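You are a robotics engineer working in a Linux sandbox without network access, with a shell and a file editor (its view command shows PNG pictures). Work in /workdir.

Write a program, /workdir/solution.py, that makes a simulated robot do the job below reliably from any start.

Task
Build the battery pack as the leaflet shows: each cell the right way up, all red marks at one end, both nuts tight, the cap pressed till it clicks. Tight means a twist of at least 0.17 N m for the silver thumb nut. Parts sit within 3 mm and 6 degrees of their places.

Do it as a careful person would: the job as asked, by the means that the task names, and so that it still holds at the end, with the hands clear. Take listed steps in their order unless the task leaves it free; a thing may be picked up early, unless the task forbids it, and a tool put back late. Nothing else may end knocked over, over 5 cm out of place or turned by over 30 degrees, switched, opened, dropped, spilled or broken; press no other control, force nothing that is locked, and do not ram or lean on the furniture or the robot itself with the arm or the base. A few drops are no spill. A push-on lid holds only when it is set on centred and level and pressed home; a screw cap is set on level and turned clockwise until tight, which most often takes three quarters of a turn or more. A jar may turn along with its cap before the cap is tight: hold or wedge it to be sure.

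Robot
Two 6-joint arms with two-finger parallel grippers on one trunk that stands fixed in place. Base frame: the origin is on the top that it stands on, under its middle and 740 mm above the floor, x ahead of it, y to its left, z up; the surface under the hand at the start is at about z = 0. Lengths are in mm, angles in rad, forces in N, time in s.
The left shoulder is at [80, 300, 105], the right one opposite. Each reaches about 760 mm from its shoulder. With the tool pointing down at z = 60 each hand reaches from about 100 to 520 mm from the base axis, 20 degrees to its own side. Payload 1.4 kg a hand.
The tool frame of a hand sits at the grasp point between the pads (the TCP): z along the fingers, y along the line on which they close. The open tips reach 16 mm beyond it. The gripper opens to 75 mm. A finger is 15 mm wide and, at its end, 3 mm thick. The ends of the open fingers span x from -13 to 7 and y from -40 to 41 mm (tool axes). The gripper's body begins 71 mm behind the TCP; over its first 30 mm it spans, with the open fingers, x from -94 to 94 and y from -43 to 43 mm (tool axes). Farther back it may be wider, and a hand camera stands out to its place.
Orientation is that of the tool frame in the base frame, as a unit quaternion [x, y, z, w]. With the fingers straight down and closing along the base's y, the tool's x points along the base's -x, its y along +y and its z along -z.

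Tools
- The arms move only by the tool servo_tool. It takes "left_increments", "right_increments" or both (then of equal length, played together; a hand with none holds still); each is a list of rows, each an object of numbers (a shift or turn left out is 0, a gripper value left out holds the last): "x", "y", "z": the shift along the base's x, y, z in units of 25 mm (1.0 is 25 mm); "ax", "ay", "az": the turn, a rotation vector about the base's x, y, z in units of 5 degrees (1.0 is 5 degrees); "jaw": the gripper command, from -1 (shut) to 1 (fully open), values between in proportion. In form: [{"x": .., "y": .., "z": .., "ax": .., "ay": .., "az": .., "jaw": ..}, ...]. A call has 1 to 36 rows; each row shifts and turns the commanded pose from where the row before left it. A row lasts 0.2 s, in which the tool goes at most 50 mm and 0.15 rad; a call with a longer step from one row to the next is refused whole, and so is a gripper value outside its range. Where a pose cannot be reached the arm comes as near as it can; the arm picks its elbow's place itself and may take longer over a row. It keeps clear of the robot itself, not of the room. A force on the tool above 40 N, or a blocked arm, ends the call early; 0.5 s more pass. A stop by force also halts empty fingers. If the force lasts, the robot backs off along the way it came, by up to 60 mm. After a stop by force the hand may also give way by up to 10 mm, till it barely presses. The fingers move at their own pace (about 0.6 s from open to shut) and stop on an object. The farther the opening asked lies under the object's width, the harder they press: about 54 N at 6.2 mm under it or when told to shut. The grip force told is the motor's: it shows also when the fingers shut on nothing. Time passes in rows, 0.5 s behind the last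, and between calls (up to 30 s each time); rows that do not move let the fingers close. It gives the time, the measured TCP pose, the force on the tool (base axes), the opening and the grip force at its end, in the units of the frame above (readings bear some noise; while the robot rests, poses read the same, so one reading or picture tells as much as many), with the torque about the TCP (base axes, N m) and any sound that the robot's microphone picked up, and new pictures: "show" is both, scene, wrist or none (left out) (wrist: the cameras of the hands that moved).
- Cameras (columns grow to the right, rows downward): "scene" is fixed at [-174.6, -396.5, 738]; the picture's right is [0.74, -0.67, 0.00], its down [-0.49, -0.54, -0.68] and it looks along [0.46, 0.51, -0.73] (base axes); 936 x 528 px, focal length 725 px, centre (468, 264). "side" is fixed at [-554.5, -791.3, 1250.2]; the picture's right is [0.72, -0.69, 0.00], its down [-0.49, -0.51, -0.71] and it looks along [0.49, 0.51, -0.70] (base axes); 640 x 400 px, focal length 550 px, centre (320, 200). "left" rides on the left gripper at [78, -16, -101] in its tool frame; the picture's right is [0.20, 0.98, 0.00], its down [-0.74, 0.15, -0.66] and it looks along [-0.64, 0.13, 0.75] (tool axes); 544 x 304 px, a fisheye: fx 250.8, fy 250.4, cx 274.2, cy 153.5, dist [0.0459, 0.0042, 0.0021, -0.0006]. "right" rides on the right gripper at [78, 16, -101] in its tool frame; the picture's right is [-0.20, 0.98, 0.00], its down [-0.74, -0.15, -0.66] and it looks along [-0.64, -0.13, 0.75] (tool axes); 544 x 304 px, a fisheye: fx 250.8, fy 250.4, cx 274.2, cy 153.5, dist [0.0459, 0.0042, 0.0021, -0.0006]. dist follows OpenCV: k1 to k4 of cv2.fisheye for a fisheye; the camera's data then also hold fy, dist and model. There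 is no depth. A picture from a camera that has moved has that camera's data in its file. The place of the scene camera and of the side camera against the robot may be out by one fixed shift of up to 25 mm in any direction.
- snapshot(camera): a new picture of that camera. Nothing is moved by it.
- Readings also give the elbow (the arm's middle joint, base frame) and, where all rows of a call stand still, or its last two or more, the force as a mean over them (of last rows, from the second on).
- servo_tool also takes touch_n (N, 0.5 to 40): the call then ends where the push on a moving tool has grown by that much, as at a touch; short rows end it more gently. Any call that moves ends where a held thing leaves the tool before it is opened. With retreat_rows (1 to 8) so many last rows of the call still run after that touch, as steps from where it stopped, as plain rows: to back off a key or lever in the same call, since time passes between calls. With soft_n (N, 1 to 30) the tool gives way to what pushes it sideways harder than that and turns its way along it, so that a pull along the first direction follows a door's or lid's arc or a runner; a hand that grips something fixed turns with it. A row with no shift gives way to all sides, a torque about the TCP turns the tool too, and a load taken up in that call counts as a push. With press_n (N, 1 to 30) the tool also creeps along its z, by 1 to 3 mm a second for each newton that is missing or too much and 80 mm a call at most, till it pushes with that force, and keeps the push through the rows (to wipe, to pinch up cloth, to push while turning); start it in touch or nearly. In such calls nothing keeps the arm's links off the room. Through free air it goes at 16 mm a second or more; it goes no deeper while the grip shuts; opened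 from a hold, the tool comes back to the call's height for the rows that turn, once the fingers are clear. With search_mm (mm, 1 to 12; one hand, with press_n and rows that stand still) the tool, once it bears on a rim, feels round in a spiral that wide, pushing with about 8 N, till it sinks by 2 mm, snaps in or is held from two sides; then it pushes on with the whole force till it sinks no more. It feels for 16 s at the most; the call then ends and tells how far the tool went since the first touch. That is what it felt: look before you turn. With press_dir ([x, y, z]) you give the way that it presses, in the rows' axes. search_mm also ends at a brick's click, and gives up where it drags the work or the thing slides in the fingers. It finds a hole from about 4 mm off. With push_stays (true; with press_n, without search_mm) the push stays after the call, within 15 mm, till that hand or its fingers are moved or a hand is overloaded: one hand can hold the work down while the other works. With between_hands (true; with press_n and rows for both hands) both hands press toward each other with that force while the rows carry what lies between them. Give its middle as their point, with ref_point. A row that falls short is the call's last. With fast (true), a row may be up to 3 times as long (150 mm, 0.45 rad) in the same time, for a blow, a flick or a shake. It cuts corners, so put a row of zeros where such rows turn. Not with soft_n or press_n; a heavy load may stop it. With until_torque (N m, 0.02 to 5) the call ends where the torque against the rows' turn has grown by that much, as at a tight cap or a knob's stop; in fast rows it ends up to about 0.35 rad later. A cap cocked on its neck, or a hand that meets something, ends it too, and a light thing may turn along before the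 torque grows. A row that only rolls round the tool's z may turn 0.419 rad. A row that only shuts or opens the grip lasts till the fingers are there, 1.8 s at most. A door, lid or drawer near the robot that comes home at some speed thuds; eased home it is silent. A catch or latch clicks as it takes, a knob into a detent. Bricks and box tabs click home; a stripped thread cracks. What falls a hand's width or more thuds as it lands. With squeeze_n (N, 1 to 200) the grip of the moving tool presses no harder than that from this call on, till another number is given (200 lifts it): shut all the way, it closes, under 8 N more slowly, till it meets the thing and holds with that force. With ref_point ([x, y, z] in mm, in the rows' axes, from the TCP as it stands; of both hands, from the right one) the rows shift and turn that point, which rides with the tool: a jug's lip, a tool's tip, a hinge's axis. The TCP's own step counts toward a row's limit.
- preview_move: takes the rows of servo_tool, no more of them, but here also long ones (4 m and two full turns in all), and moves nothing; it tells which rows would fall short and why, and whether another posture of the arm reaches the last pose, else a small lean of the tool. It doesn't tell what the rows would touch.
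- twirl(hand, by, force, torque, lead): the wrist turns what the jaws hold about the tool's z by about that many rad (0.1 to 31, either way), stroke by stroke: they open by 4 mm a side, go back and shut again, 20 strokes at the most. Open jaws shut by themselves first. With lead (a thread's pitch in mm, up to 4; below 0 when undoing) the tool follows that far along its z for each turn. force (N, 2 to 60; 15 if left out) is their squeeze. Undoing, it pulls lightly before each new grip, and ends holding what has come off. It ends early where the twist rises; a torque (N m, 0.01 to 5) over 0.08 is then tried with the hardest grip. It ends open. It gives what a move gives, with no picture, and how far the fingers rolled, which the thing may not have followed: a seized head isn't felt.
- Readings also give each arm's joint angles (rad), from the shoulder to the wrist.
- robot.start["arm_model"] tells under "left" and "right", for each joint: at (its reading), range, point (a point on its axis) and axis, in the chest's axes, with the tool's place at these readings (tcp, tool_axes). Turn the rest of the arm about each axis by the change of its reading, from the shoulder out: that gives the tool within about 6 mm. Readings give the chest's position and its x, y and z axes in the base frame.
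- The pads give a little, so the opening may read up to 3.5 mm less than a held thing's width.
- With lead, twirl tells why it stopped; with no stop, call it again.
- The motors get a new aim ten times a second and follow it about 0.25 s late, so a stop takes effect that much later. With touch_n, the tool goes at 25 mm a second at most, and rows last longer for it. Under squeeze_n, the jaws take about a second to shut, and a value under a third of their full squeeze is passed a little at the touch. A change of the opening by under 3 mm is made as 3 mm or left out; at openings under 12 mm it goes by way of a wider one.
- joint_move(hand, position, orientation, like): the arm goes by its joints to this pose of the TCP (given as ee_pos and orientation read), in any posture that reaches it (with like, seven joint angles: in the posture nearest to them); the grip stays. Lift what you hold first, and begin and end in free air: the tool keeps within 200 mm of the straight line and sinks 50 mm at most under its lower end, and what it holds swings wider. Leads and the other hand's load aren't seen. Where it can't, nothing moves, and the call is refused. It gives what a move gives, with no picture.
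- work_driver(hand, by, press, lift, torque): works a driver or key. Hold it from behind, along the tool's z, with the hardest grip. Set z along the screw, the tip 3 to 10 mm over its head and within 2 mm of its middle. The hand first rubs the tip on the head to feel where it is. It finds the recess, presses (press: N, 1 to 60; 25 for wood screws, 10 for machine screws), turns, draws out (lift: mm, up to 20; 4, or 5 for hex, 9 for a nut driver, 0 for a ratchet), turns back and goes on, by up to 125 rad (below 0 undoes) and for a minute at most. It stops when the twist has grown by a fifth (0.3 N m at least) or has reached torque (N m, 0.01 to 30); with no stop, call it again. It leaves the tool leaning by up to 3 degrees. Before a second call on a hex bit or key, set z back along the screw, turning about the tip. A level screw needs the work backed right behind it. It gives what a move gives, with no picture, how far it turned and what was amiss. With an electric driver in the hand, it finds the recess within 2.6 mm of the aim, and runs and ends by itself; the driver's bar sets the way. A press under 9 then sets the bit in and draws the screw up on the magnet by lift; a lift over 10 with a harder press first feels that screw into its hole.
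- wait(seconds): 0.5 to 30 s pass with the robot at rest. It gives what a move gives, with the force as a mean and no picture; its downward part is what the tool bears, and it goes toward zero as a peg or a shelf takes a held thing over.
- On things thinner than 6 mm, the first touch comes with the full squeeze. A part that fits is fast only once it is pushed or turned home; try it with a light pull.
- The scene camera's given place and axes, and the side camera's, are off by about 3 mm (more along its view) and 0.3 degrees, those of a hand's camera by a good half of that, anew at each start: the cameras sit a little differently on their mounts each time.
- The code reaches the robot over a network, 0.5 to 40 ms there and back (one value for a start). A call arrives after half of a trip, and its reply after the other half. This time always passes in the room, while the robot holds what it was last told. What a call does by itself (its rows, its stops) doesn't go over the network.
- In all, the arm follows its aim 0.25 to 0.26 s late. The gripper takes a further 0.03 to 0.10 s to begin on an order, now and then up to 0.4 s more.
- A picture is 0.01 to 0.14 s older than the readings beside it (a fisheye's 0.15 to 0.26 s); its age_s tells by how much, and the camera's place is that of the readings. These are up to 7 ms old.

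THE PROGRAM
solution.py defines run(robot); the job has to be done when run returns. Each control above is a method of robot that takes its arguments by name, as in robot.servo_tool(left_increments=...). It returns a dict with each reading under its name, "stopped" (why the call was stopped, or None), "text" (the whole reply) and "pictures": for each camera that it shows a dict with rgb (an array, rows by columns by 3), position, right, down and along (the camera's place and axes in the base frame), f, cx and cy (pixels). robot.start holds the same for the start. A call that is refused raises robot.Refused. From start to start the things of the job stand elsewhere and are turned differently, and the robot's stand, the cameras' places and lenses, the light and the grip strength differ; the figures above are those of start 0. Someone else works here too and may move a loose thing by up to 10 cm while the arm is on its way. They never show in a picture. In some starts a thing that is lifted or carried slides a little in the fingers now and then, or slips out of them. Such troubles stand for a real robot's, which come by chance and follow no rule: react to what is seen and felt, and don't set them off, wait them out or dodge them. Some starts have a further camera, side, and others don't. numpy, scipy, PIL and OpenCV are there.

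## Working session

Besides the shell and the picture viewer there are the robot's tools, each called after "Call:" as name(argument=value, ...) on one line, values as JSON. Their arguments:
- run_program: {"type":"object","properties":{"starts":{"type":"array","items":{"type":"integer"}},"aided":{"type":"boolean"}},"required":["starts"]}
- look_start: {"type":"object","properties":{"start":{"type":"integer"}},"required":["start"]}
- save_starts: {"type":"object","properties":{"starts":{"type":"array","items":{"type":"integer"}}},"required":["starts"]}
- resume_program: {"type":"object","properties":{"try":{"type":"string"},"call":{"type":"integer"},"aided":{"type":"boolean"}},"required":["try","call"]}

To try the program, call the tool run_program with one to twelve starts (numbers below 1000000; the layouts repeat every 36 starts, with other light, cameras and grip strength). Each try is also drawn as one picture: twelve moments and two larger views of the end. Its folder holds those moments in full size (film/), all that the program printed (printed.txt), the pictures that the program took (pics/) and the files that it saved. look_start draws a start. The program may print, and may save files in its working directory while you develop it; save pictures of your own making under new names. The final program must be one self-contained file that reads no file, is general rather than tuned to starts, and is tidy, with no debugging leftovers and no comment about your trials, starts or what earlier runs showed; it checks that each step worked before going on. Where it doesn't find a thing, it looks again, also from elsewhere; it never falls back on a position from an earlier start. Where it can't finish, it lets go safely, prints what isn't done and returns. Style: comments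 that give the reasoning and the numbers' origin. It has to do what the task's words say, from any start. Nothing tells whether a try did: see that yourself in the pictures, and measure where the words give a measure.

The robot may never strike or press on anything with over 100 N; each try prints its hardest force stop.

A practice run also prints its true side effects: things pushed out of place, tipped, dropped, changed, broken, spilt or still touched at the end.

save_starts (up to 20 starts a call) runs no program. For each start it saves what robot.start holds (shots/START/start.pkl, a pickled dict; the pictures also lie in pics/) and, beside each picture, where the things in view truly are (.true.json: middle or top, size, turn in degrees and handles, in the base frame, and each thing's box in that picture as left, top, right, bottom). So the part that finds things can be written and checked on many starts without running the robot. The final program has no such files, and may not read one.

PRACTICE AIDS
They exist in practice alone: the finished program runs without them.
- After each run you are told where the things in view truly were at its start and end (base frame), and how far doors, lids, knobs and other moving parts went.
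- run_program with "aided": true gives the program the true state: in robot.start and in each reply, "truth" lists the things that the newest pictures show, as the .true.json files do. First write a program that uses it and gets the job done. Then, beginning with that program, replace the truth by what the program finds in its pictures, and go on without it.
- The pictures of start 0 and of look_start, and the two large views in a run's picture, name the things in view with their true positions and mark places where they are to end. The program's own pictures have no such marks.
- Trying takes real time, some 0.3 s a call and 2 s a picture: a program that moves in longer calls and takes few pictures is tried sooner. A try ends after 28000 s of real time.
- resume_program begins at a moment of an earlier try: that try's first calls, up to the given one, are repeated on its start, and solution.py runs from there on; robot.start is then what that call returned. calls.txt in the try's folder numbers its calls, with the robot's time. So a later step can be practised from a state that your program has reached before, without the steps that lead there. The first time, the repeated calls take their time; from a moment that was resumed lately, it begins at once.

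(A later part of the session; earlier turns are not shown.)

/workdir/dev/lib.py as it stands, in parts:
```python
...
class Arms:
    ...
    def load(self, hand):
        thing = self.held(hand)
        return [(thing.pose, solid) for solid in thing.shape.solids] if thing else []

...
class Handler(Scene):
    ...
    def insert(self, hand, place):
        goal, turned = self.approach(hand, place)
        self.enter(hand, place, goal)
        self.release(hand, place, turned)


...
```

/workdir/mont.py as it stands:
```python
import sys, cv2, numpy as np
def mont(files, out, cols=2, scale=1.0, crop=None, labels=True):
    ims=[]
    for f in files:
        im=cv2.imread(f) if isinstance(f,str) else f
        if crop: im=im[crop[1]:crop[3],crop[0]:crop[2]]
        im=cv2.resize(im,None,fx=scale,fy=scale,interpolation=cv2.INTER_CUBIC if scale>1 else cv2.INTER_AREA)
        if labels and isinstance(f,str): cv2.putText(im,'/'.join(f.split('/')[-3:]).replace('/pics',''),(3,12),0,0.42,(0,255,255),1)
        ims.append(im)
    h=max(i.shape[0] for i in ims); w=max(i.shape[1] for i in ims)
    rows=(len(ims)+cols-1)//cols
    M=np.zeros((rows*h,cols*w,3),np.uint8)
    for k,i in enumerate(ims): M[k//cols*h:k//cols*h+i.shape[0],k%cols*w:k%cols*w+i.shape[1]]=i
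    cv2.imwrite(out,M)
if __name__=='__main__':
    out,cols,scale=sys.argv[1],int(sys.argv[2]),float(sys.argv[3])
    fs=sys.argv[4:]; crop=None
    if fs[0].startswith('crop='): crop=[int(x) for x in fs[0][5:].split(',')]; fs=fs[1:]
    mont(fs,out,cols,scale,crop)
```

```bash
cd /workdir && cat src/60_motion.py; ls runs | tail -14; cat dev/ev.sh dev/sf.py dev/off.py dev/map.py dev/why.py
```

```text
# ------------------------------------------------------------------ motion

ROW_TIME = 0.2
ROW_SHIFT, ROW_TURN = 46, 0.14          # just under what a row may do
FULL_OPEN = 75


class Stuck(Exception):
    """A move or a step cannot go on as it was planned."""


class Lost(Stuck):
    """A part is not where it was believed to be."""


class Wedged(Lost):
    """A part lies so that the fingers cannot get round it."""

    def __init__(self, thing):
        super().__init__(f"no hand can get at the {thing.kind}")
        self.thing = thing


def gap(bodies, points, limit=20.0):
    """The least distance from the bodies to the points, up to a limit."""
    for M, solid in bodies:
        off = points - carry(M, solid.centre)
        near = points[np.einsum("ij,ij->i", off, off) < (solid.radius + max(limit, 0)) ** 2]
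        if len(near):
            limit = min(limit, solid.distance((near - M[:3, 3]) @ M[:3, :3]).min())
    return limit


ARM_SKINS = {solid: solid.skin(9) for solid in
             [s for _, s in FINGERS + list(ARM_BODY)] + HAND_BODY + list(CAMERA_BOX.values())}

# The robot's mast stands on a foot at the origin and leans back by 23 degrees.
MAST = np.concatenate([prism(0, 0, 58, (0, 60), 16).skin(8),
                       carry(shift(z=60) @ turn(y=-23 * DEG), prism(0, 0, 30, (0, 500)).skin(14))])


class Room:
    """What one arm has to keep clear of; the other arm as it stands, or in the posture `beside`."""

    def __init__(self, arms, hand, but=(), beside=None):
        belief, other = arms.belief, OTHER[hand]
        self.hand = hand
        clouds = [carry(belief.where(t), t.shape.skin) for t in belief.things if t not in (*but, *belief.family(hand))]
        near = arm_solids(belief.true_joints(other) if beside is None else beside, other, arms.width(other))
        near.append((link_poses(belief.true_joints(hand), hand)[0], ARM_BODY[0][1]))
        clouds += [carry(M, ARM_SKINS[solid]) for M, solid in near] + [MAST]
        land = np.c_[MAP_XY[::2, ::2].reshape(-1, 2), arms.ground[::2, ::2].ravel()]
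        self.wood = land[land[:, 2] == WOOD_TOP]
        self.hard = np.concatenate(clouds + [land[(land[:, 2] > 0) & (land[:, 2] != WOOD_TOP)]])

    def clearance(self, q, width, load=(), wood=False):
        """The room left round the arm at true joints q; the fingertips may reach the table."""
        bodies = arm_solids(q, self.hand, width)[2:]
        tool = fk(q, self.hand)
        points = self.wood if wood else self.hard
        points = points[np.abs(points[:, :2] - tool[:2, 3]).max(1) < 330]
        tips = [b for b in bodies if b[1].corners[:, 2].max() == TIP]
        bulk = [b for b in bodies if b[1].corners[:, 2].max() != TIP]
        lowest = min(carry(M, solid.corners)[:, 2].min() for M, solid in bulk)
        # Far from the fingertips the shapes and their places are less sure, hence the 2 mm.
        return gap(tips + [(tool @ M, solid) for M, solid in load], points, min(gap(bulk, points), lowest + 4) - 2)


def backed(tool, by, hand, up=EZ):
    """Tool poses drawn back upward, but in the plane of their fingers. Far out, the wrist comes to its stop as
    the hand rises; there the fingers tip outward, which eases the wrist by nearly twice that angle."""
    y, out = tool[..., :3, 1], tool.copy()
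    out[..., :3, 3] += by * unit(up - (y @ up)[..., None] * y)
    q = np.nan_to_num(ik(out, hand)).reshape(-1, 6)
    tip = 0.6 * ramp(by, 5, 15) * np.maximum(q[:, 3:4] - Q_HIGH[3] + 0.14, 0)
    tips = Rotation.from_rotvec(tip * np.c_[np.sin(q[:, 0]), -np.cos(q[:, 0]), 0 * tip]).as_matrix()
    out[..., :3, :3] = tips.reshape(y.shape + (3,)) @ out[..., :3, :3]
    return out


def row(a, b):
    step = np.r_[(b - a)[:3, 3] / 25, rotvec(b @ inv(a)) / (5 * DEG)]
    return dict(zip(("x", "y", "z", "ax", "ay", "az"), step.tolist()))


def jaw(width):
    return float(np.clip(2 * width / FULL_OPEN - 1, -1, 1))


def eased(count):
    """Fractions of a way for so many rows, gentle at both ends."""
    t = np.arange(1, count + 1) / count
    return 0.35 * t + 0.65 * (0.5 - 0.5 * np.cos(np.pi * t))


class Arms:
    """Moves the two arms, to true poses, and keeps the belief in step with the readings."""

    def __init__(self, robot):
        self.robot, self.reply = robot, robot.start
        self.belief = Belief(robot.start)
        self.aims = {hand: read_pose(robot.start, hand) for hand in HANDS}      # where the rows have left off
        self.ground = np.zeros(MAP_XY.shape[:2])
        self.grasps = {}        # each hand's width as it last shut on a part
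        self.failures = 0       # in the step at hand

    def width(self, hand):
        return self.reply[hand + "_gripper_width"]

    def held(self, hand):
        return next((t for t in self.belief.things if t.parent == hand), None)

    def load(self, hand):
        thing = self.held(hand)
        return [(thing.pose, solid) for solid in thing.shape.solids] if thing else []

    def call(self, tool, **arguments):
        try:
            self.reply = getattr(self.robot, tool)(**arguments)
        except self.robot.Refused as refusal:
            raise Stuck(f"{tool} was refused: {refusal}") from refusal
        self.belief.follow({hand: read_joints(self.reply, hand) for hand in HANDS})
        for hand, thing in zip(HANDS, map(self.held, HANDS)):
            # A part that leaves one hand as the other shuts on it may well be held by that one.
            if thing and self.width(hand) < self.grasps[hand] / 2 and "squeeze_n" not in arguments:
                self.aims = {h: read_pose(self.reply, h) for h in HANDS}
                self.belief.hand_to(thing, None, spread(20, 20, 20, 9, 9, 9))
                self.belief.forget(thing)
                raise Lost(f"the {thing.kind} slipped from the fingers")
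        return self.reply

    def balks(self, hand, poses, width):
        """Asks the robot whether it would stop the hand for its own body at true poses, or 5 mm nearer to it."""
        nearer = shift(*5 * unit(arm_base(hand) - poses[0, :3, 3])[:2])
        goals = np.array([q - self.belief.error(hand, q) for q in ik(nearer @ poses[::-1], hand)])
        path = [self.aims[hand]] + [fk(q, hand) for q in [*np.linspace(self.belief.joints[hand], goals[0], 9), *goals]]
        rows = [dict(row(a, b), jaw=jaw(width)) for a, b in zip(path, path[1:])]
        try:
            return "robot's body" in self.robot.preview_move(**{hand + "_increments": rows})["text"]
        except self.robot.Refused:
            return True

    def play(self, paths, widths=None, **options):
        """Runs poses, as the readings would give them, as rows. Returns why it stopped early, or None."""
        count = max(map(len, paths.values()))
        for first in range(0, count, 36):
            arguments = {}
            for hand, path in paths.items():
                rows = arguments[hand + "_increments"] = []
                for M in (list(path) + [path[-1]] * (count - len(path)))[first:first + 36]:
                    rows.append(row(self.aims[hand], M))
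                    self.aims[hand] = M
                if hand in (widths or {}):
                    rows[0]["jaw"] = jaw(widths[hand])
            reply = self.call("servo_tool", **arguments, **options)
            short = "out of reach" in reply["text"]
            for hand in paths:
                if reply["stopped"] or short or "press_n" in options or "soft_n" in options:
                    self.aims[hand] = read_pose(reply, hand)
            if reply["stopped"] or short:
                return reply["stopped"] or "out of reach"
        return None

    def as_read(self, hand, M):
        """The joint readings at which the tool truly has this pose."""
        q = ik(M, hand)
        if joint_room(q) < -0.06:
            raise Stuck("a pose is out of reach")
        return q - self.belief.error(hand, q)

    def joint_rows(self, hand, postures, pace=1.0):
        knots = np.array([ik(self.aims[hand], hand)] + list(postures))
        knots[0] = self.belief.joints[hand] if np.isnan(knots[0]).any() else knots[0]
        fine = np.concatenate([np.linspace(a, b, 12, endpoint=False) for a, b in zip(knots, knots[1:])] + [knots[-1:]])
        poses = [fk(q, hand) for q in fine]
        effort = np.cumsum([0] + [max(np.linalg.norm((b - a)[:3, 3]) / ROW_SHIFT,
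                                      np.linalg.norm(rotvec(b @ inv(a))) / ROW_TURN, 1e-6)
                                  for a, b in zip(poses, poses[1:])])
        at = effort[-1] * eased(int(1.42 * effort[-1] / pace) + 2)
        return [fk(q, hand) for q in np.stack([np.interp(at, effort, column) for column in fine.T], 1)]

    def route(self, hand, goal, width):
        """True postures that lead to a goal posture with room to spare."""
        room, start, load = Room(self, hand), self.belief.true_joints(hand), self.load(hand)

        def clear(q):
            low = min([carry(fk(q, hand) @ M, s.corners)[:, 2].min() for M, s in load] + [fk(q, hand)[2, 3] - TIP])
            return min(room.clearance(q, width, load), low - WOOD_TOP + 12, own_gap(fk(q, hand), q, hand))

        def tightest(way, floor):
            least = 20
            for a, b in zip([start] + way, way):
                for q in np.linspace(a, b, int(np.abs(b - a) @ (24, 22, 20, 12, 10, 6)) + 2)[1:]:
                    # Near its ends a way need have no more room than they have.
                    ends = [c - 1.5 + 12 * np.abs(q - end).max() for end, c in ((start, first), (goal, last))]
                    least = min(least, clear(q) - min(12, *ends))
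                    if least < floor:
                        return least
            return least

        def raised(q, by):
            return np.clip(q - by * np.array([0, 0.55, 0.45, 0, 0, 0]), Q_LOW + 0.15, Q_HIGH - 0.25)

        def drawn(q):
            back = ik(backed(fk(q, hand), 45, hand), hand)
            return back if joint_room(back) > 0.05 else raised(q, 0.15)

        first, last = clear(start), clear(goal)
        ways = [[goal], [drawn(start), drawn(goal), goal]] + [
            [raised(start, a), raised(goal, b), goal] for a, b in ((0.15, 0.15), (0.35, 0.35), (0.35, 0), (0, 0.35), (0.6, 0.6))]
        ways.append([drawn(start), raised(drawn(start), 0.25), raised(drawn(goal), 0.25), drawn(goal), goal])
        best, best_way = -np.inf, None
        for i in range(100):
            if i < len(ways):
                way = ways[i]
            else:       # none of the plain ways will do, so the best one is bent at random
                vias = best_way[:-1] or np.linspace(start, goal, 4)[1:3]
                way = [raised(q + RNG.normal(0, RNG.choice((0.04, 0.1, 0.25)), 6), 0) for q in vias] + [goal]
            # With the wrist over the base, the robot would swing the arm round the other way.
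            if all(np.linalg.norm((link_poses(q, hand)[4][:3, 3] - arm_base(hand))[:2]) > 60 for q in way[:-1]):
                best, best_way = max((best, best_way), (tightest(way, best), way), key=lambda b: b[0])
            if best >= (-1 if i < len(ways) - 1 else -4):
                break
        if best < -7:
            raise Stuck("there is no free way for the arm")
        return best_way

    def travel(self, hand, goal, width=None):
        """Goes through free air to a true pose or posture."""
        goal = ik(goal, hand) if goal.ndim == 2 else goal
        if joint_room(goal) < -0.06:
            raise Stuck("a pose is out of reach")
        for _ in range(3):
            way = self.route(hand, goal, max(self.width(hand), width or 0))
            postures = [np.clip(q - self.belief.error(hand, q), Q_LOW + 0.01, Q_HIGH - 0.01) for q in way]
            stop = self.play({hand: self.joint_rows(hand, postures)}, None if width is None else {hand: width})
            if stop != "out of reach":
                break
        if stop:
            raise Stuck(f"the {hand} arm stopped on its way: {stop}")

    def line(self, hand, goal, speed):
        """Rows straight from where the rows left off to a pose in reading terms, at so many mm a second."""
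        start = self.aims[hand]
        count = max(np.linalg.norm((goal - start)[:3, 3]) / (speed * ROW_TIME),
                    1.5 * np.linalg.norm(rotvec(goal @ inv(start))) / ROW_TURN)
        return [blend(start, goal, t) for t in eased(int(count) + 1)]

    def glide(self, hand, goal, speed=70, width=None, **options):
        """Goes straight to a true pose. Returns why it stopped early, or None."""
        rows = self.line(hand, fk(self.as_read(hand, goal), hand), speed)
        return self.play({hand: rows}, None if width is None else {hand: width}, **options)

    def settle(self, hand, goal, tolerance=1.0, tries=5, reach=20):
        """Friction leaves the tool a millimetre or two off. Small steps work that off, sideways above all,
        for the held part or else the fingertips, out to `reach` from their middle."""
        held = self.held(hand)
        tip = np.array([0, 0, TIP]) if held is None else held.pose[:3, 3]
        for _ in range(tries):
            now = self.belief.where(hand)
            off, turned = carry(now, tip) - carry(goal, tip), rotvec(now @ inv(goal))
            if np.linalg.norm(off[:2]) + reach * abs(turned[2]) < tolerance and abs(off[2]) < max(tolerance, 1.3):
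                return True
            step = self.aims[hand] @ exp(0.7 * log(inv(now) @ goal))
            if joint_room(ik(step, hand)) < 0.005 or self.play({hand: [step]}):
                break
        return False

    def jaws(self, hand, width, **options):
        for _ in range(2):
            if not self.play({hand: [self.aims[hand]] * 2}, {hand: width}, **options):
                break
        return self.width(hand)

    def look(self, *hands):
        self.play({hand: [self.aims[hand]] for hand in hands}, show="wrist")
        views = [View(self.reply, hand) for hand in hands]
        for view in views:
            self.belief.aim(view)
        return views
047_start82
048_start72
049_start114
049_start115
049_start71
049_start83
049_start84
049_start85
049_start87
049_start88
049_start89
049_start92
049_start94
049_start95
#!/bin/bash
# ev.sh RUN [from-step] : only the events
awk -v a="STEP ${2:-0} " 'index($0,a){p=1} p' runs/$1/trace.txt | grep -E "^ +# (FAILED|relocate|set down|plan|STEP|site|show|pack|width|grip miss|touch|seated False|found (${F:-none}))|stopped" | sed 's/^ *# //;s/attempt>//;s/fit>//;s/bring>//;s/fetch>//;s/ put in the//;s/ of the case//' | cut -c1-${W:-110} | head -${N:-60} | tr '\n' ';'; echo
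"""python3 dev/sf.py RUN[,RUN] [k=3 w=110 h=90 c=6 kind=.. raw=1] idx.. : refit and draw"""
import sys;sys.path[:0]=['/workdir/dev','/workdir']
from draw import *;from mont import mont
def loadfit(f):
    d=pickle.load(open(f,'rb'));v=View.__new__(View);v.__dict__.update(d['v']);v.rgb=cv2.imdecode(v.rgb,1);v.unhidden=None
    v.robot=[b for h in HANDS for b in arm_solids(d['true'][h],h,v.widths[h],h!=v.hand)];d['view']=v;d['blockers']=[(M,s) for M,k in d['bl'] for s in SHAPES[k].solids];return d
def refit(d): return Fit([d['view']],SHAPES[d['kind']],d['guess'],d['prior'],d['blockers'])
if __name__=='__main__':
    o=dict(k=3,w=110,h=90,c=5,kind='',raw=0,n=40);idx=[]
    for a in sys.argv[2:]:
        if '=' in a: k,x=a.split('=');o[k]=x if k=='kind' else float(x)
        else: idx.append(int(a))
    ims=[]
    for run in sys.argv[1].split(','):
        for f in sorted(glob.glob(f'/workdir/runs/{run}/fits/*.pkl')):
            i=int(f[-7:-4])
            if idx and i not in idx: continue
            if not any(k in pickle.load(open(f,'rb'))['kind'] for k in o['kind'].split(',')): continue
            d=loadfit(f);ft=refit(d)
            if not ft.traces: print(i,'no traces');continue
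            ims.append(showfit(ft,k=o['k'],size=(o['w'],o['h']),label=f"{run.split('start')[1]}/{i} {d['kind']}",raw=o['raw']))
    mont(ims[:int(o['n'])],'/workdir/v/a.png',int(o['c']),1)
import sys;sys.path[:0]=['/workdir/dev','/workdir']
from draw import *;from mont import mont
import lib
lib.note=lambda *a:None;lib.keep=lambda *a:None
class _U(pickle.Unpickler):
    def persistent_load(s,i): return None
    def find_class(s,m,n): return getattr(lib,n) if hasattr(lib,n) and not m.startswith(('numpy','builtins','cv2')) else super().find_class(m,n)
def load(f,cls=None):
    cls=cls or getattr(lib,'Job',None) or lib.Handler
    f=sorted(glob.glob('/workdir/runs/'+f))[-1];job=cls.__new__(cls);job.__dict__.update(_U(open(f,'rb')).load());upgrade(job);return job
_s=open('/workdir/dev/harness.py').read();exec(_s[_s.index('def upgrade'):])
lib.Arms.balks=lambda s,h,P,w:own_gap(P,ik(P,h),h).min()<3
"""map.py RUN.. : top-down plan of what the survey found"""
import sys;sys.path[:0]=['/workdir/dev','/workdir']
from off import *
from mont import mont
def plan(j,label='',k=1):
    b=j.belief;g=j.ground
    im=np.full(g.shape+(3,),90,np.uint8);im[j.bare>0]=(200,200,200);im[g==WOOD_TOP]=(200,160,90);im[(g>0)&(g!=WOOD_TOP)]=(120,90,120)
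    col={'case':(20,20,20),'cell':(0,150,150),'panel':(230,230,0),'frame':(255,255,255),'board':(0,150,0),'cover':(70,70,70),'red plate':(255,0,0),'blue plate':(0,0,255),'black plate':(0,0,0),'nut':(150,220,255),'cap':(255,130,0)}
    for t in sorted(b.things,key=lambda t:b.where(t)[2,3]):
        fill(im,carry(b.where(t),t.shape.corners),col[t.kind])
    for c in [(0,0)]+[arm_base(h)[:2] for h in HANDS]:
        p=(np.array(c)-MAP_XY[0,0])/CELL;cv2.circle(im,(int(p[1]),int(p[0])),25,(255,0,255),1)
    im=np.ascontiguousarray(im[:310,110:660][::-1,::-1,::-1]);cv2.putText(im,label,(3,14),0,.5,(255,255,0),1)
    return im
if __name__=='__main__':
    mont([plan(load(a if 'pkl' in a else a+'/keep/*_s1.pkl'),a) for a in sys.argv[1:]],'/workdir/v/a.png',3,1)
import sys;sys.path[:0]=['/workdir/dev','/workdir']
from off import *
def why(j,hand,thing,choices,ways=None):
    b=j.belief;P=Planner(j,hand,thing);M=b.where(thing);out=[]
    for g in choices:
        picks=np.array([backed(M@g.tool,by,hand) for by in(0,15,LIFT)]);q=ik(picks,hand)
        r=f"p{round(np.arccos(np.clip(-g.tool[2,2],-1,1))/DEG)} {g.tool[:3,3].round()} x{g.tool[0,0]:.1f} jr{joint_room(q).min():.2f} own{own_gap(picks,q,hand).min():.0f}"
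        if joint_room(q).min()>0.05:
            r+=f" fits{P.fits(g)} clr{min(P.room.clearance(x,g.open) for x in q):.0f}"
            bodies=arm_solids(q[0],hand,g.open)[2:];d=np.min([s.distance(carry(inv(B),P.room.hard)) for B,s in bodies],0);r+=f" at{P.room.hard[d.argmin()].round()}"
            if ways is not None: r+=f" put{P.put_down(g,ways)[0]:.1f}"
            out.append(r)
    print(hand,len(out),'of',len(choices),*out[:12],sep='\n  ')
if __name__=='__main__':
    j=load('042_start16/keep/*_s21.pkl');print(j.turners(PLACES[-2]));why(j,j.turners(PLACES[-2])[1],j.case,HOLDS[-1])
    j=load('042_start17/keep/*_s19.pkl');print(j.turners(PLACES[-3]));why(j,j.turners(PLACES[-3])[1],j.case,HOLDS[1])
    j=load('042_start20/keep/*_s3.pkl');why(j,'left',j.loose('panel')[0],GRIPS['panel'],j.ways(PLACES[1]))
    j=load('042_start23/keep/*_s3.pkl');why(j,'left',j.loose('panel')[0],GRIPS['panel'],j.ways(PLACES[1]))
```

```bash
cd /workdir && F=board N=80 dev/ev.sh 049_start94 16; echo; F=board N=90 dev/ev.sh 049_start87 16; ls runs/049_start94 runs/049_start94/keep runs/049_start94/pics | head -80
```

```text
STEP 16 board at x 0, y 0;plan board right 5.36 pitch 12 [-44.   0.  15.];grip miss [ 1. -1. -7.];FAILED no hand can get at the board;relocate board None inf None;pack 0.88 [-0.93 -0.45  1.38 -0.    0.01  0.01];found board [ 345. -353.    1.] -174 6 0.52;plan board right 7.57 pitch 12 [-44.   0.  15.];grip miss [ 0.3 -1.4 -7.3];FAILED no hand can get at the board;relocate board None inf None;pack 0.89 [-0.69 -0.53  1.35 -0.    0.    0.  ];found board [ 345. -352.    1.] -174 6 0.59;plan board right 5.98 pitch 12 [-44.   0.  15.];grip miss [ 0.5 -0.9 -7. ];FAILED no hand can get at the board;relocate board None inf None;pack 0.86 [-0.38 -0.58  1.55  0.    0.01  0.01];found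 board [ 345. -352.    1.] -173 7 0.61;plan board right 5.53 pitch 12 [-44.   0.  15.];grip miss [ 1.5 -0.5 -6.9];FAILED no hand can get at the board;relocate board None inf None;pack 0.86 [-0.4  -0.19  1.17  0.01  0.    0.  ];found board [ 345. -352.    0.] -173 6 0.59;plan board right 7.16 pitch 12 [-44.   0.  15.];grip miss [ 1.6 -0.4 -6.9];FAILED no hand can get at the board;relocate board None inf None;pack 0.87 [-0.35 -1.3   1.31 -0.01  0.01  0.01];found board [ 345. -352.    1.] -173 8 0.6;plan board right 6.56 pitch 12 [-44.   0.  15.];grip miss [ 2.  -0.6 -6.6];FAILED no hand can get at the board;

STEP 16 board at x 0, y 0;plan board left 0.12 pitch 8 [-4.  0. 15.];grip miss [-0.5 -1.4 -8.2];FAILED no hand can get at the board;relocate board right 1.34 [ 7. -0. 20.];grip miss [ 0.5 -0.1 -0.2];pack 0.95 [ 0.06 -0.23 -0.06  0.    0.   -0.  ];found board [  73. -128.    3.] 1 1 0.69;plan board right 0.35 pitch 8 [ 4. -0. 15.];grip miss [ -1.4   1.1 -10.5];FAILED no hand can get at the board;relocate board right 1.38 [ 5. -1. 20.];grip miss [-0.2  0.5  0.5];pack 0.94 [ 0.34 -0.72  0.2  -0.01 -0.    0.  ];found board [  49. -128.    3.] 1 1 0.55;plan board right 0.75 pitch 16 [20. -0. 15.];grip miss [-1.7  0.4 -4.7];FAILED no hand can get at the board;relocate board right 1.61 [ 8. -0. 20.];grip miss [-0.1 -0.4 -1.1];pack 0.94 [-0.36 -0.06 -0.36 -0.01  0.   -0.  ];found board [  74. -130.    3.] 1 1 0.66;plan board right 0.43 pitch 16 [-8. -0. 15.];grip miss [ -2.8  -0.9 -11.2];FAILED no hand can get at the board;relocate board left 1.22 [ 8. -0. 20.];grip miss [ 0.3 -0.   0.6];pack 0.96 [-0.46 -0.37  0.14 -0.01  0.   -0.  ];found board [  97. -119.    2.] 1 1 0.68;plan board left 0.61 pitch 8 [-18.   0.  15.];grip miss [ 0.1 -0.1 -0.5];width 56.8 of 58;STEP 17 cover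 at x 0, y 0;plan cover left 1.12 pitch 8 [-4.  0. 18.];grip miss [ 0.2 -0.4  0.5];width 57.0 of 58;STEP 18 nut at x -60, y 0;plan nut left 0.07 pitch 8 [-1.  4. 20.];grip miss [-0.9  0.2 -0. ];width 23.6 of 23.5;touch [-1.4  5.7 -0.5];STEP 19 run the first nut down;grip miss [ 0.8  0.5 -0.1];STEP 20 nut at x 60, y 0;plan nut left 0.64 pitch 24 [-5. -1. 21.];grip miss [-0.5 -0.5  0.1];width 23.6 of 23.5;touch [-2.  -0.7 -0.4];FAILED the nut does not go in;relocate nut left 0 [-5. -1. 21.];set down [280. 360.   0.] 60;plan nut left 0.42 pitch 16 [ 0.  6. 20.];grip miss [-0.4 -0.5 -0.8];width 23.6 of 23.5;touch [-2.7  6.  -0.4];STEP 21 tighten the second nut;grip miss [ 0.1 -0.2  0.2];1418 t2432.3 run_down>screw>sweep n36 {'until_torque': 0.3} r[314.1, -70.5, 114.5] F[-1, 0, 0] w22.4 q[0.67, 0;stroke 160 stopped in row 36 (right hand): the torque grew by the amount asked; the commanded pose is now the ;1419 t2433.2 run_down>screw>sweep n25 {'until_torque': 0.3} r[314.1, -70.3, 114.5] F[1, 1, -1] w22.4 q[0.67, 0;stroke 0 stopped in row 3 (right hand): the torque grew by the amount asked; the commanded pose is now the mea;STEP 22 tighten the first nut;grip miss [0.3 0.8 0.3];1463 t2546.8 run_down>screw>sweep n36 {'until_torque': 0.3} l[281.7, 42.5, 119.2] F[0, 0, 1] w22.0 q[0.73, 0.1;stroke 7 stopped in row 5 (left hand): the torque grew by the amount asked; the commanded pose is now the meas;1464 t2547.8 run_down>screw>sweep n36 {'until_torque': 0.3} l[282.8, 43.5, 118.9] F[1, 0, 0] w22.0 q[0.72, 0.1;stroke 0 stopped in row 3 (left hand): the torque grew by the amount asked; the commanded pose is now the meas;STEP 23 cap at x -12, y 0;plan cap left 1.02 pitch 8 [ 4. -0. 21.];grip miss [ 0.6 -0.2 -0.6];width 12.2 of 13;touch [ 0.2  5.9 -0.5];
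runs/049_start94:
calls.txt
film
film.png
fits
keep
pics
printed.txt
solution.py
trace.txt

runs/049_start94/keep:
0023_s1.pkl
0059_s2.pkl
0080_s3.pkl
0098_s4.pkl
0124_s5.pkl
0147_s6.pkl
0183_s7.pkl
0219_s8.pkl
0245_s9.pkl
0273_s10.pkl
0313_s11.pkl
0352_s12.pkl
0379_s13.pkl
0475_s14.pkl
0784_s15.pkl
0846_s16.pkl

runs/049_start94/pics:
000_left.json
000_left.png
000_right.json
000_right.png
000_scene.json
000_scene.png
000_side.json
000_side.png
004_left.json
004_left.png
004_right.json
004_right.png
006_left.json
006_left.png
006_right.json
006_right.png
009_left.json
009_left.png
009_right.json
009_right.png
011_left.json
011_left.png
011_right.json
011_right.png
014_left.json
014_left.png
014_right.json
014_right.png
018_left.json
018_left.png
018_right.json
018_right.png
020_left.json
020_left.png
020_right.json
020_right.png
023_left.json
023_left.png
023_right.json
023_right.png
025_left.json
025_left.png
025_right.json
025_right.png
028_left.json
028_left.png
028_right.json
028_right.png
036_right.json
036_right.png
```

```bash
cd /workdir && cat > /tmp/l.py <<'E'
import sys,pickle,glob
for f in sorted(glob.glob(f'/workdir/runs/{sys.argv[1]}/fits/*.pkl')):
    d=pickle.load(open(f,'rb'))
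    if d['kind']==sys.argv[2]: print(f[-7:-4],end=' ')
E
./py /tmp/l.py 049_start94 board; echo;  ./py /tmp/l.py 049_start87 board; awk 'index($0,"STEP 16 "){p=1} p' runs/049_start94/trace.txt | head -40 | cut -c1-220
```

```text
198 199 200 201 202 203 204 205 241 242 243 244 245 246 247 248 249 250 251 252 
180 181 182 183 184 224 225 226 227 228 229 230 231 232 233 234 235 236 237 238 239 240 241 242 244 246 248    # STEP 16 put in the board at x 0, y 0 of the case
   # plan board right 5.36 pitch 12 [-44.   0.  15.]
847 t1546.5 attempt>fit>bring>fetch>park>travel n17  l[262.7, 355.8, 238.1] F[0, 1, -1] w41.7  
848 t1548.9 attempt>fit>bring>fetch>take>close_in>travel n9  r[395.4, -355.3, 55.8] F[-4, 1, -1] w65.9  
849 t1549.7 attempt>fit>bring>fetch>take>close_in>sight>see>look n1 {'show': 'wrist'} r[395.4, -355.5, 55.9] F[0, 0, 0] w65.9  
   # fit241 r board q0.78 n133 ok d[-0.3, -1.4, 1.1] [1.2, 0.5, -0.0] sd[3.2, 3.1, 4.1]
850 t1550.6 attempt>fit>bring>fetch>take>close_in>glide n2  r[395.5, -350.3, 37.4] F[1, -1, 1] w65.9  
851 t1551.3 attempt>fit>bring>fetch>take>close_in>sight>see>look n1 {'show': 'wrist'} r[395.5, -350.3, 37.5] F[0, 1, 0] w65.9  
   # fit242 r board q0.79 n132 ok d[0.0, 0.3, 0.2] [0.2, -0.1, -0.0] sd[0.7, 0.5, 1.2]
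852 t1552.5 attempt>fit>bring>fetch>take>close_in>glide n3  r[396.3, -350.1, 27.6] F[4, -1, 5] w65.9  
853 t1553.2 attempt>fit>bring>fetch>take>close_in>settle n1  r[396.4, -349.7, 27.1] F[6, -4, 7] w65.8  
854 t1553.9 attempt>fit>bring>fetch>take>close_in>settle n1  r[396.6, -349.3, 26.2] F[5, -3, 12] w65.7  
855 t1554.6 attempt>fit>bring>fetch>take>close_in>settle n1  r[396.5, -349.2, 26.0] F[3, -3, 12] w65.7  
856 t1555.3 attempt>fit>bring>fetch>take>close_in>settle n1  r[396.4, -348.9, 25.7] F[2, -3, 14] w65.7  
857 t1556.0 attempt>fit>bring>fetch>take>close_in>settle n1  r[396.5, -348.7, 25.5] F[1, -4, 16] w65.7  
   # grip miss [ 1. -1. -7.]
   # FAILED no hand can get at the board
858 t1557.9 attempt>back_off>jaws n2  r[396.8, -351.1, 28.4] F[1, -1, 2] w74.8  
859 t1559.8 attempt>back_off>withdraw>glide n7  r[395.6, -354.9, 64.3] F[1, 0, -1] w74.9  
860 t1562.3 attempt>back_off>park>travel n9  r[269.9, -349.6, 235.8] F[1, -1, -2] w74.9  
   # relocate board None inf None
861 t1564.2 attempt>survey>look_round>travel n6  l[385.1, 305.2, 223.6] F[-1, 0, -1] w41.7  
862 t1566.0 attempt>survey>look_round>travel n6  r[391.7, -297.4, 217.2] F[-5, 0, -3] w74.9  
863 t1571.3 attempt>survey>look_round>both n24  l[423.0, 265.0, 238.8] F[0, 1, 1] w0.0 r[441.0, -331.7, 235.0] F[-3, -2, -3] w0.0  
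864 t1572.0 attempt>survey>look_round>look n1 {'show': 'wrist'} l[423.0, 265.0, 238.7] F[1, 0, 1] w0.0 r[440.8, -331.1, 235.1] F[-1, 0, 1] w0.0  
865 t1573.8 attempt>survey>look_round>both n6  l[331.3, 357.0, 234.7] F[2, 3, 2] w0.0 r[346.7, -233.4, 228.6] F[1, 3, 3] w0.0  
866 t1574.5 attempt>survey>look_round>look n1 {'show': 'wrist'} l[331.2, 356.5, 234.4] F[1, 0, 1] w0.0 r[346.4, -232.6, 228.8] F[1, 1, 1] w0.0  
867 t1576.6 attempt>survey>look_round>both n8  l[310.2, 565.0, 240.8] F[-1, -2, -2] w0.0 r[317.6, -19.3, 235.2] F[0, -5, -3] w0.0  
868 t1577.3 attempt>survey>look_round>look n1 {'show': 'wrist'} l[310.3, 565.0, 240.7] F[1, -1, -1] w0.0 r[317.8, -19.2, 235.3] F[1, -2, -1] w0.0  
869 t1581.3 attempt>survey>look_round>both n17  l[278.2, 127.5, 234.7] F[1, 0, 1] w0.0 r[297.5, -475.4, 228.3] F[1, 0, 0] w0.0  
870 t1582.0 attempt>survey>look_round>look n1 {'show': 'wrist'} l[278.2, 127.5, 234.7] F[1, 0, 0] w0.0 r[297.5, -475.2, 228.2] F[1, 0, 0] w0.0  
871 t1583.7 attempt>survey>look_round>both n6  l[255.4, -8.1, 239.8] F[0, 1, 2] w0.0 r[272.1, -619.0, 237.1] F[-2, 2, -2] w0.0  
872 t1584.4 attempt>survey>look_round>look n1 {'show': 'wrist'} l[255.4, -8.0, 239.9] F[-1, 0, -1] w0.0 r[271.9, -619.4, 237.2] F[-1, 0, -1] w0.0  
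873 t1592.2 attempt>survey>look_round>both n36  l[375.2, 100.6, 230.1] F[-1, 2, -2] w0.0 r[364.0, -488.8, 222.0] F[2, -3, 3] w0.0  
874 t1593.5 attempt>survey>look_round>both n4  l[379.6, 93.0, 240.5] F[2, -3, 2] w0.0 r[371.2, -493.5, 233.2] F[-1, 2, -1] w0.0  
875 t1594.2 attempt>survey>look_round>look n1 {'show': 'wrist'} l[380.0, 92.6, 240.4] F[0, 0, 0] w0.0 r[371.2, -493.5, 233.2] F[0, 1, -1] w0.0  
876 t1596.3 attempt>survey>look_round>both n8  l[352.6, 305.8, 235.3] F[-3, 2, -3] w0.0 r[338.6, -287.7, 229.4] F[1, -1, 1] w0.0  
877 t1597.0 attempt>survey>look_round>look n1 {'show': 'wrist'} l[352.6, 305.6, 235.2] F[0, -1, 0] w0.0 r[338.6, -287.8, 229.4] F[0, -2, 2] w0.0  
878 t1598.8 attempt>survey>look_round>both n6  l[420.6, 425.8, 241.5] F[4, -2, 3] w0.0 r[403.0, -174.5, 235.1] F[1, -2, 2] w0.0  
879 t1599.5 attempt>survey>look_round>look n1 {'show': 'wrist'} l[420.8, 425.6, 241.4] F[0, 0, -1] w0.0 r[403.0, -174.7, 235.1] F[0, 1, 0] w0.0  
```

```bash
cd /workdir && ./py - <<'E'
import cv2,glob,sys
sys.path.insert(0,'dev')
from mont import mont
fs=[f for f in sorted(glob.glob('runs/049_start94/pics/*_right.png')) if 845<int(f.split('/')[-1].split('_')[0])<880]
print(fs)
ims=[cv2.imread(f) for f in fs[:4]]
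mont([cv2.resize(i,None,fx=1.6,fy=1.6) for i in ims],'v/a.png',2,1)
fs=[f for f in sorted(glob.glob('runs/049_start87/pics/*.png'))]
print([f.split('/')[-1] for f in fs][300:420])
E
```

```text
['runs/049_start94/pics/855_right.png', 'runs/049_start94/pics/857_right.png', 'runs/049_start94/pics/859_right.png', 'runs/049_start94/pics/861_right.png', 'runs/049_start94/pics/863_right.png', 'runs/049_start94/pics/866_right.png', 'runs/049_start94/pics/868_right.png', 'runs/049_start94/pics/870_right.png', 'runs/049_start94/pics/872_right.png', 'runs/049_start94/pics/874_right.png']
['656_right.png', '659_left.png', '659_right.png', '661_left.png', '661_right.png', '664_left.png', '664_right.png', '666_left.png', '666_right.png', '668_left.png', '668_right.png', '673_left.png', '673_right.png', '675_left.png', '675_right.png', '677_left.png', '677_right.png', '679_left.png', '679_right.png', '681_left.png', '681_right.png', '684_left.png', '684_right.png', '687_left.png', '687_right.png', '689_left.png', '689_right.png', '691_left.png', '691_right.png', '693_left.png', '693_right.png', '696_left.png', '698_left.png', '704_left.png', '706_left.png', '708_left.png', '713_left.png', '720_left.png', '724_right.png', '726_right.png', '731_right.png', '733_right.png', '735_right.png', '743_right.png', '761_right.png', '763_right.png', '765_right.png', '770_right.png', '772_right.png', '778_right.png', '780_right.png', '782_right.png', '788_right.png', '809_right.png', '820_right.png', '823_left.png', '825_left.png', '832_right.png', '835_right.png', '847_left.png', '847_right.png', '849_left.png', '849_right.png', '851_left.png', '851_right.png', '853_left.png', '853_right.png', '855_left.png', '855_right.png', '858_left.png', '858_right.png', '860_left.png', '860_right.png', '862_left.png',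 '862_right.png', '864_left.png', '864_right.png', '866_left.png', '866_right.png', '870_right.png', '872_right.png', '879_right.png', '881_right.png', '896_left.png', '896_right.png', '898_left.png', '898_right.png', '900_left.png', '900_right.png', '902_left.png', '902_right.png', '904_left.png', '904_right.png', '907_left.png', '907_right.png', '909_left.png', '909_right.png', '911_left.png', '911_right.png', '913_left.png', '913_right.png', '916_left.png', '916_right.png', '919_right.png', '921_right.png', '928_right.png', '930_right.png', '942_left.png', '942_right.png', '944_left.png', '944_right.png', '947_left.png', '947_right.png', '949_left.png', '949_right.png', '951_left.png', '951_right.png', '954_left.png', '954_right.png', '956_left.png']
```

View /workdir/v/a.png

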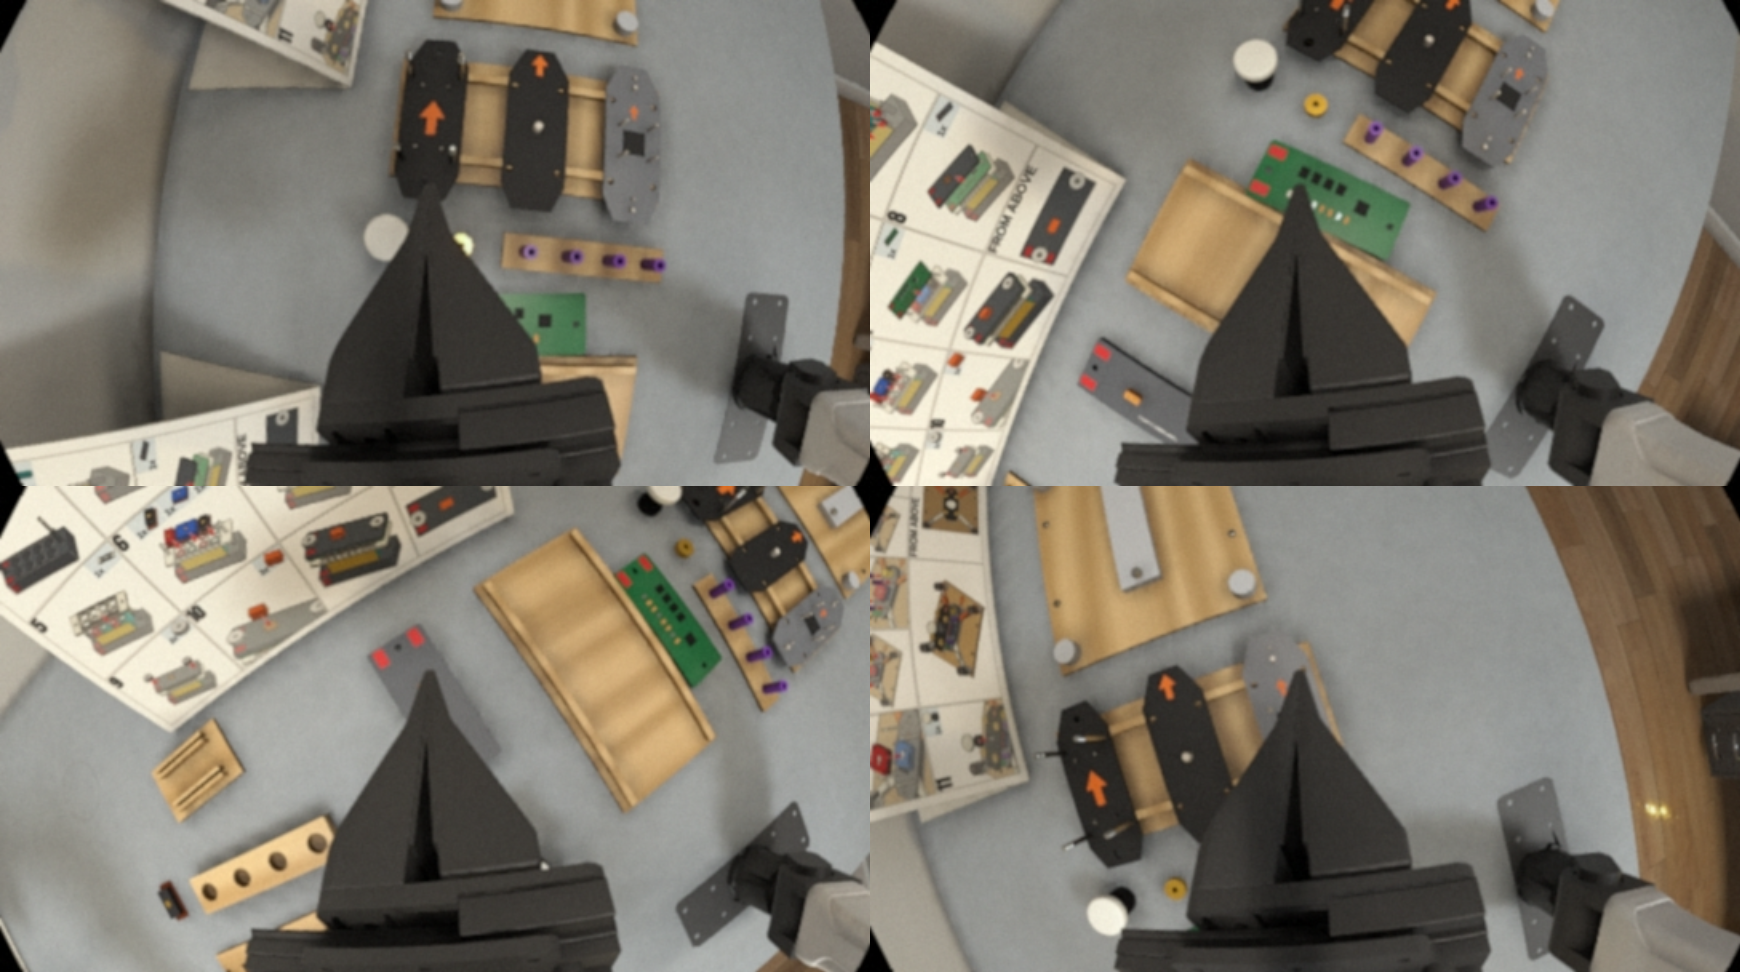

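```bash
cd /workdir && ./py dev/sf.py 049_start94 k=2 w=260 h=150 c=3 raw=1 kind=board 198 199 200 241 242 243 && cp v/a.png v/b.png && ./py dev/map.py '049_start94/keep/*_s16.pkl' '049_start94/keep/*_s1.pkl' '049_start87/keep/*_s16.pkl'; F=board N=80 dev/ev.sh 049_start94 0 | tr ';' '\n' | grep -n -i -E "board|STEP|FAIL" | head -60
```

```text
1:STEP 0 find the parts
2:found board [ 345. -352.    4.] -176 8 0.56
3:STEP 1 set the case between the arms
13:STEP 2 panel at x 0, y 25.4
17:STEP 3 panel at x 0, y -25.4
21:STEP 4 cell at x -36, y -12
25:STEP 5 cell at x -36, y 12
29:STEP 6 cell at x -12, y -12
36:STEP 7 cell at x -12, y 12
43:STEP 8 cell at x 12, y -12
47:STEP 9 cell at x 12, y 12
51:STEP 10 cell at x 36, y -12
58:STEP 11 cell at x 36, y 12
65:STEP 12 frame at x 0, y 0
69:STEP 13 red plate at x -36, y 0
71:found board [ 345. -352.    1.] -176 8 0.56
77:found board [ 345. -352.    1.] -176 8 0.59
```

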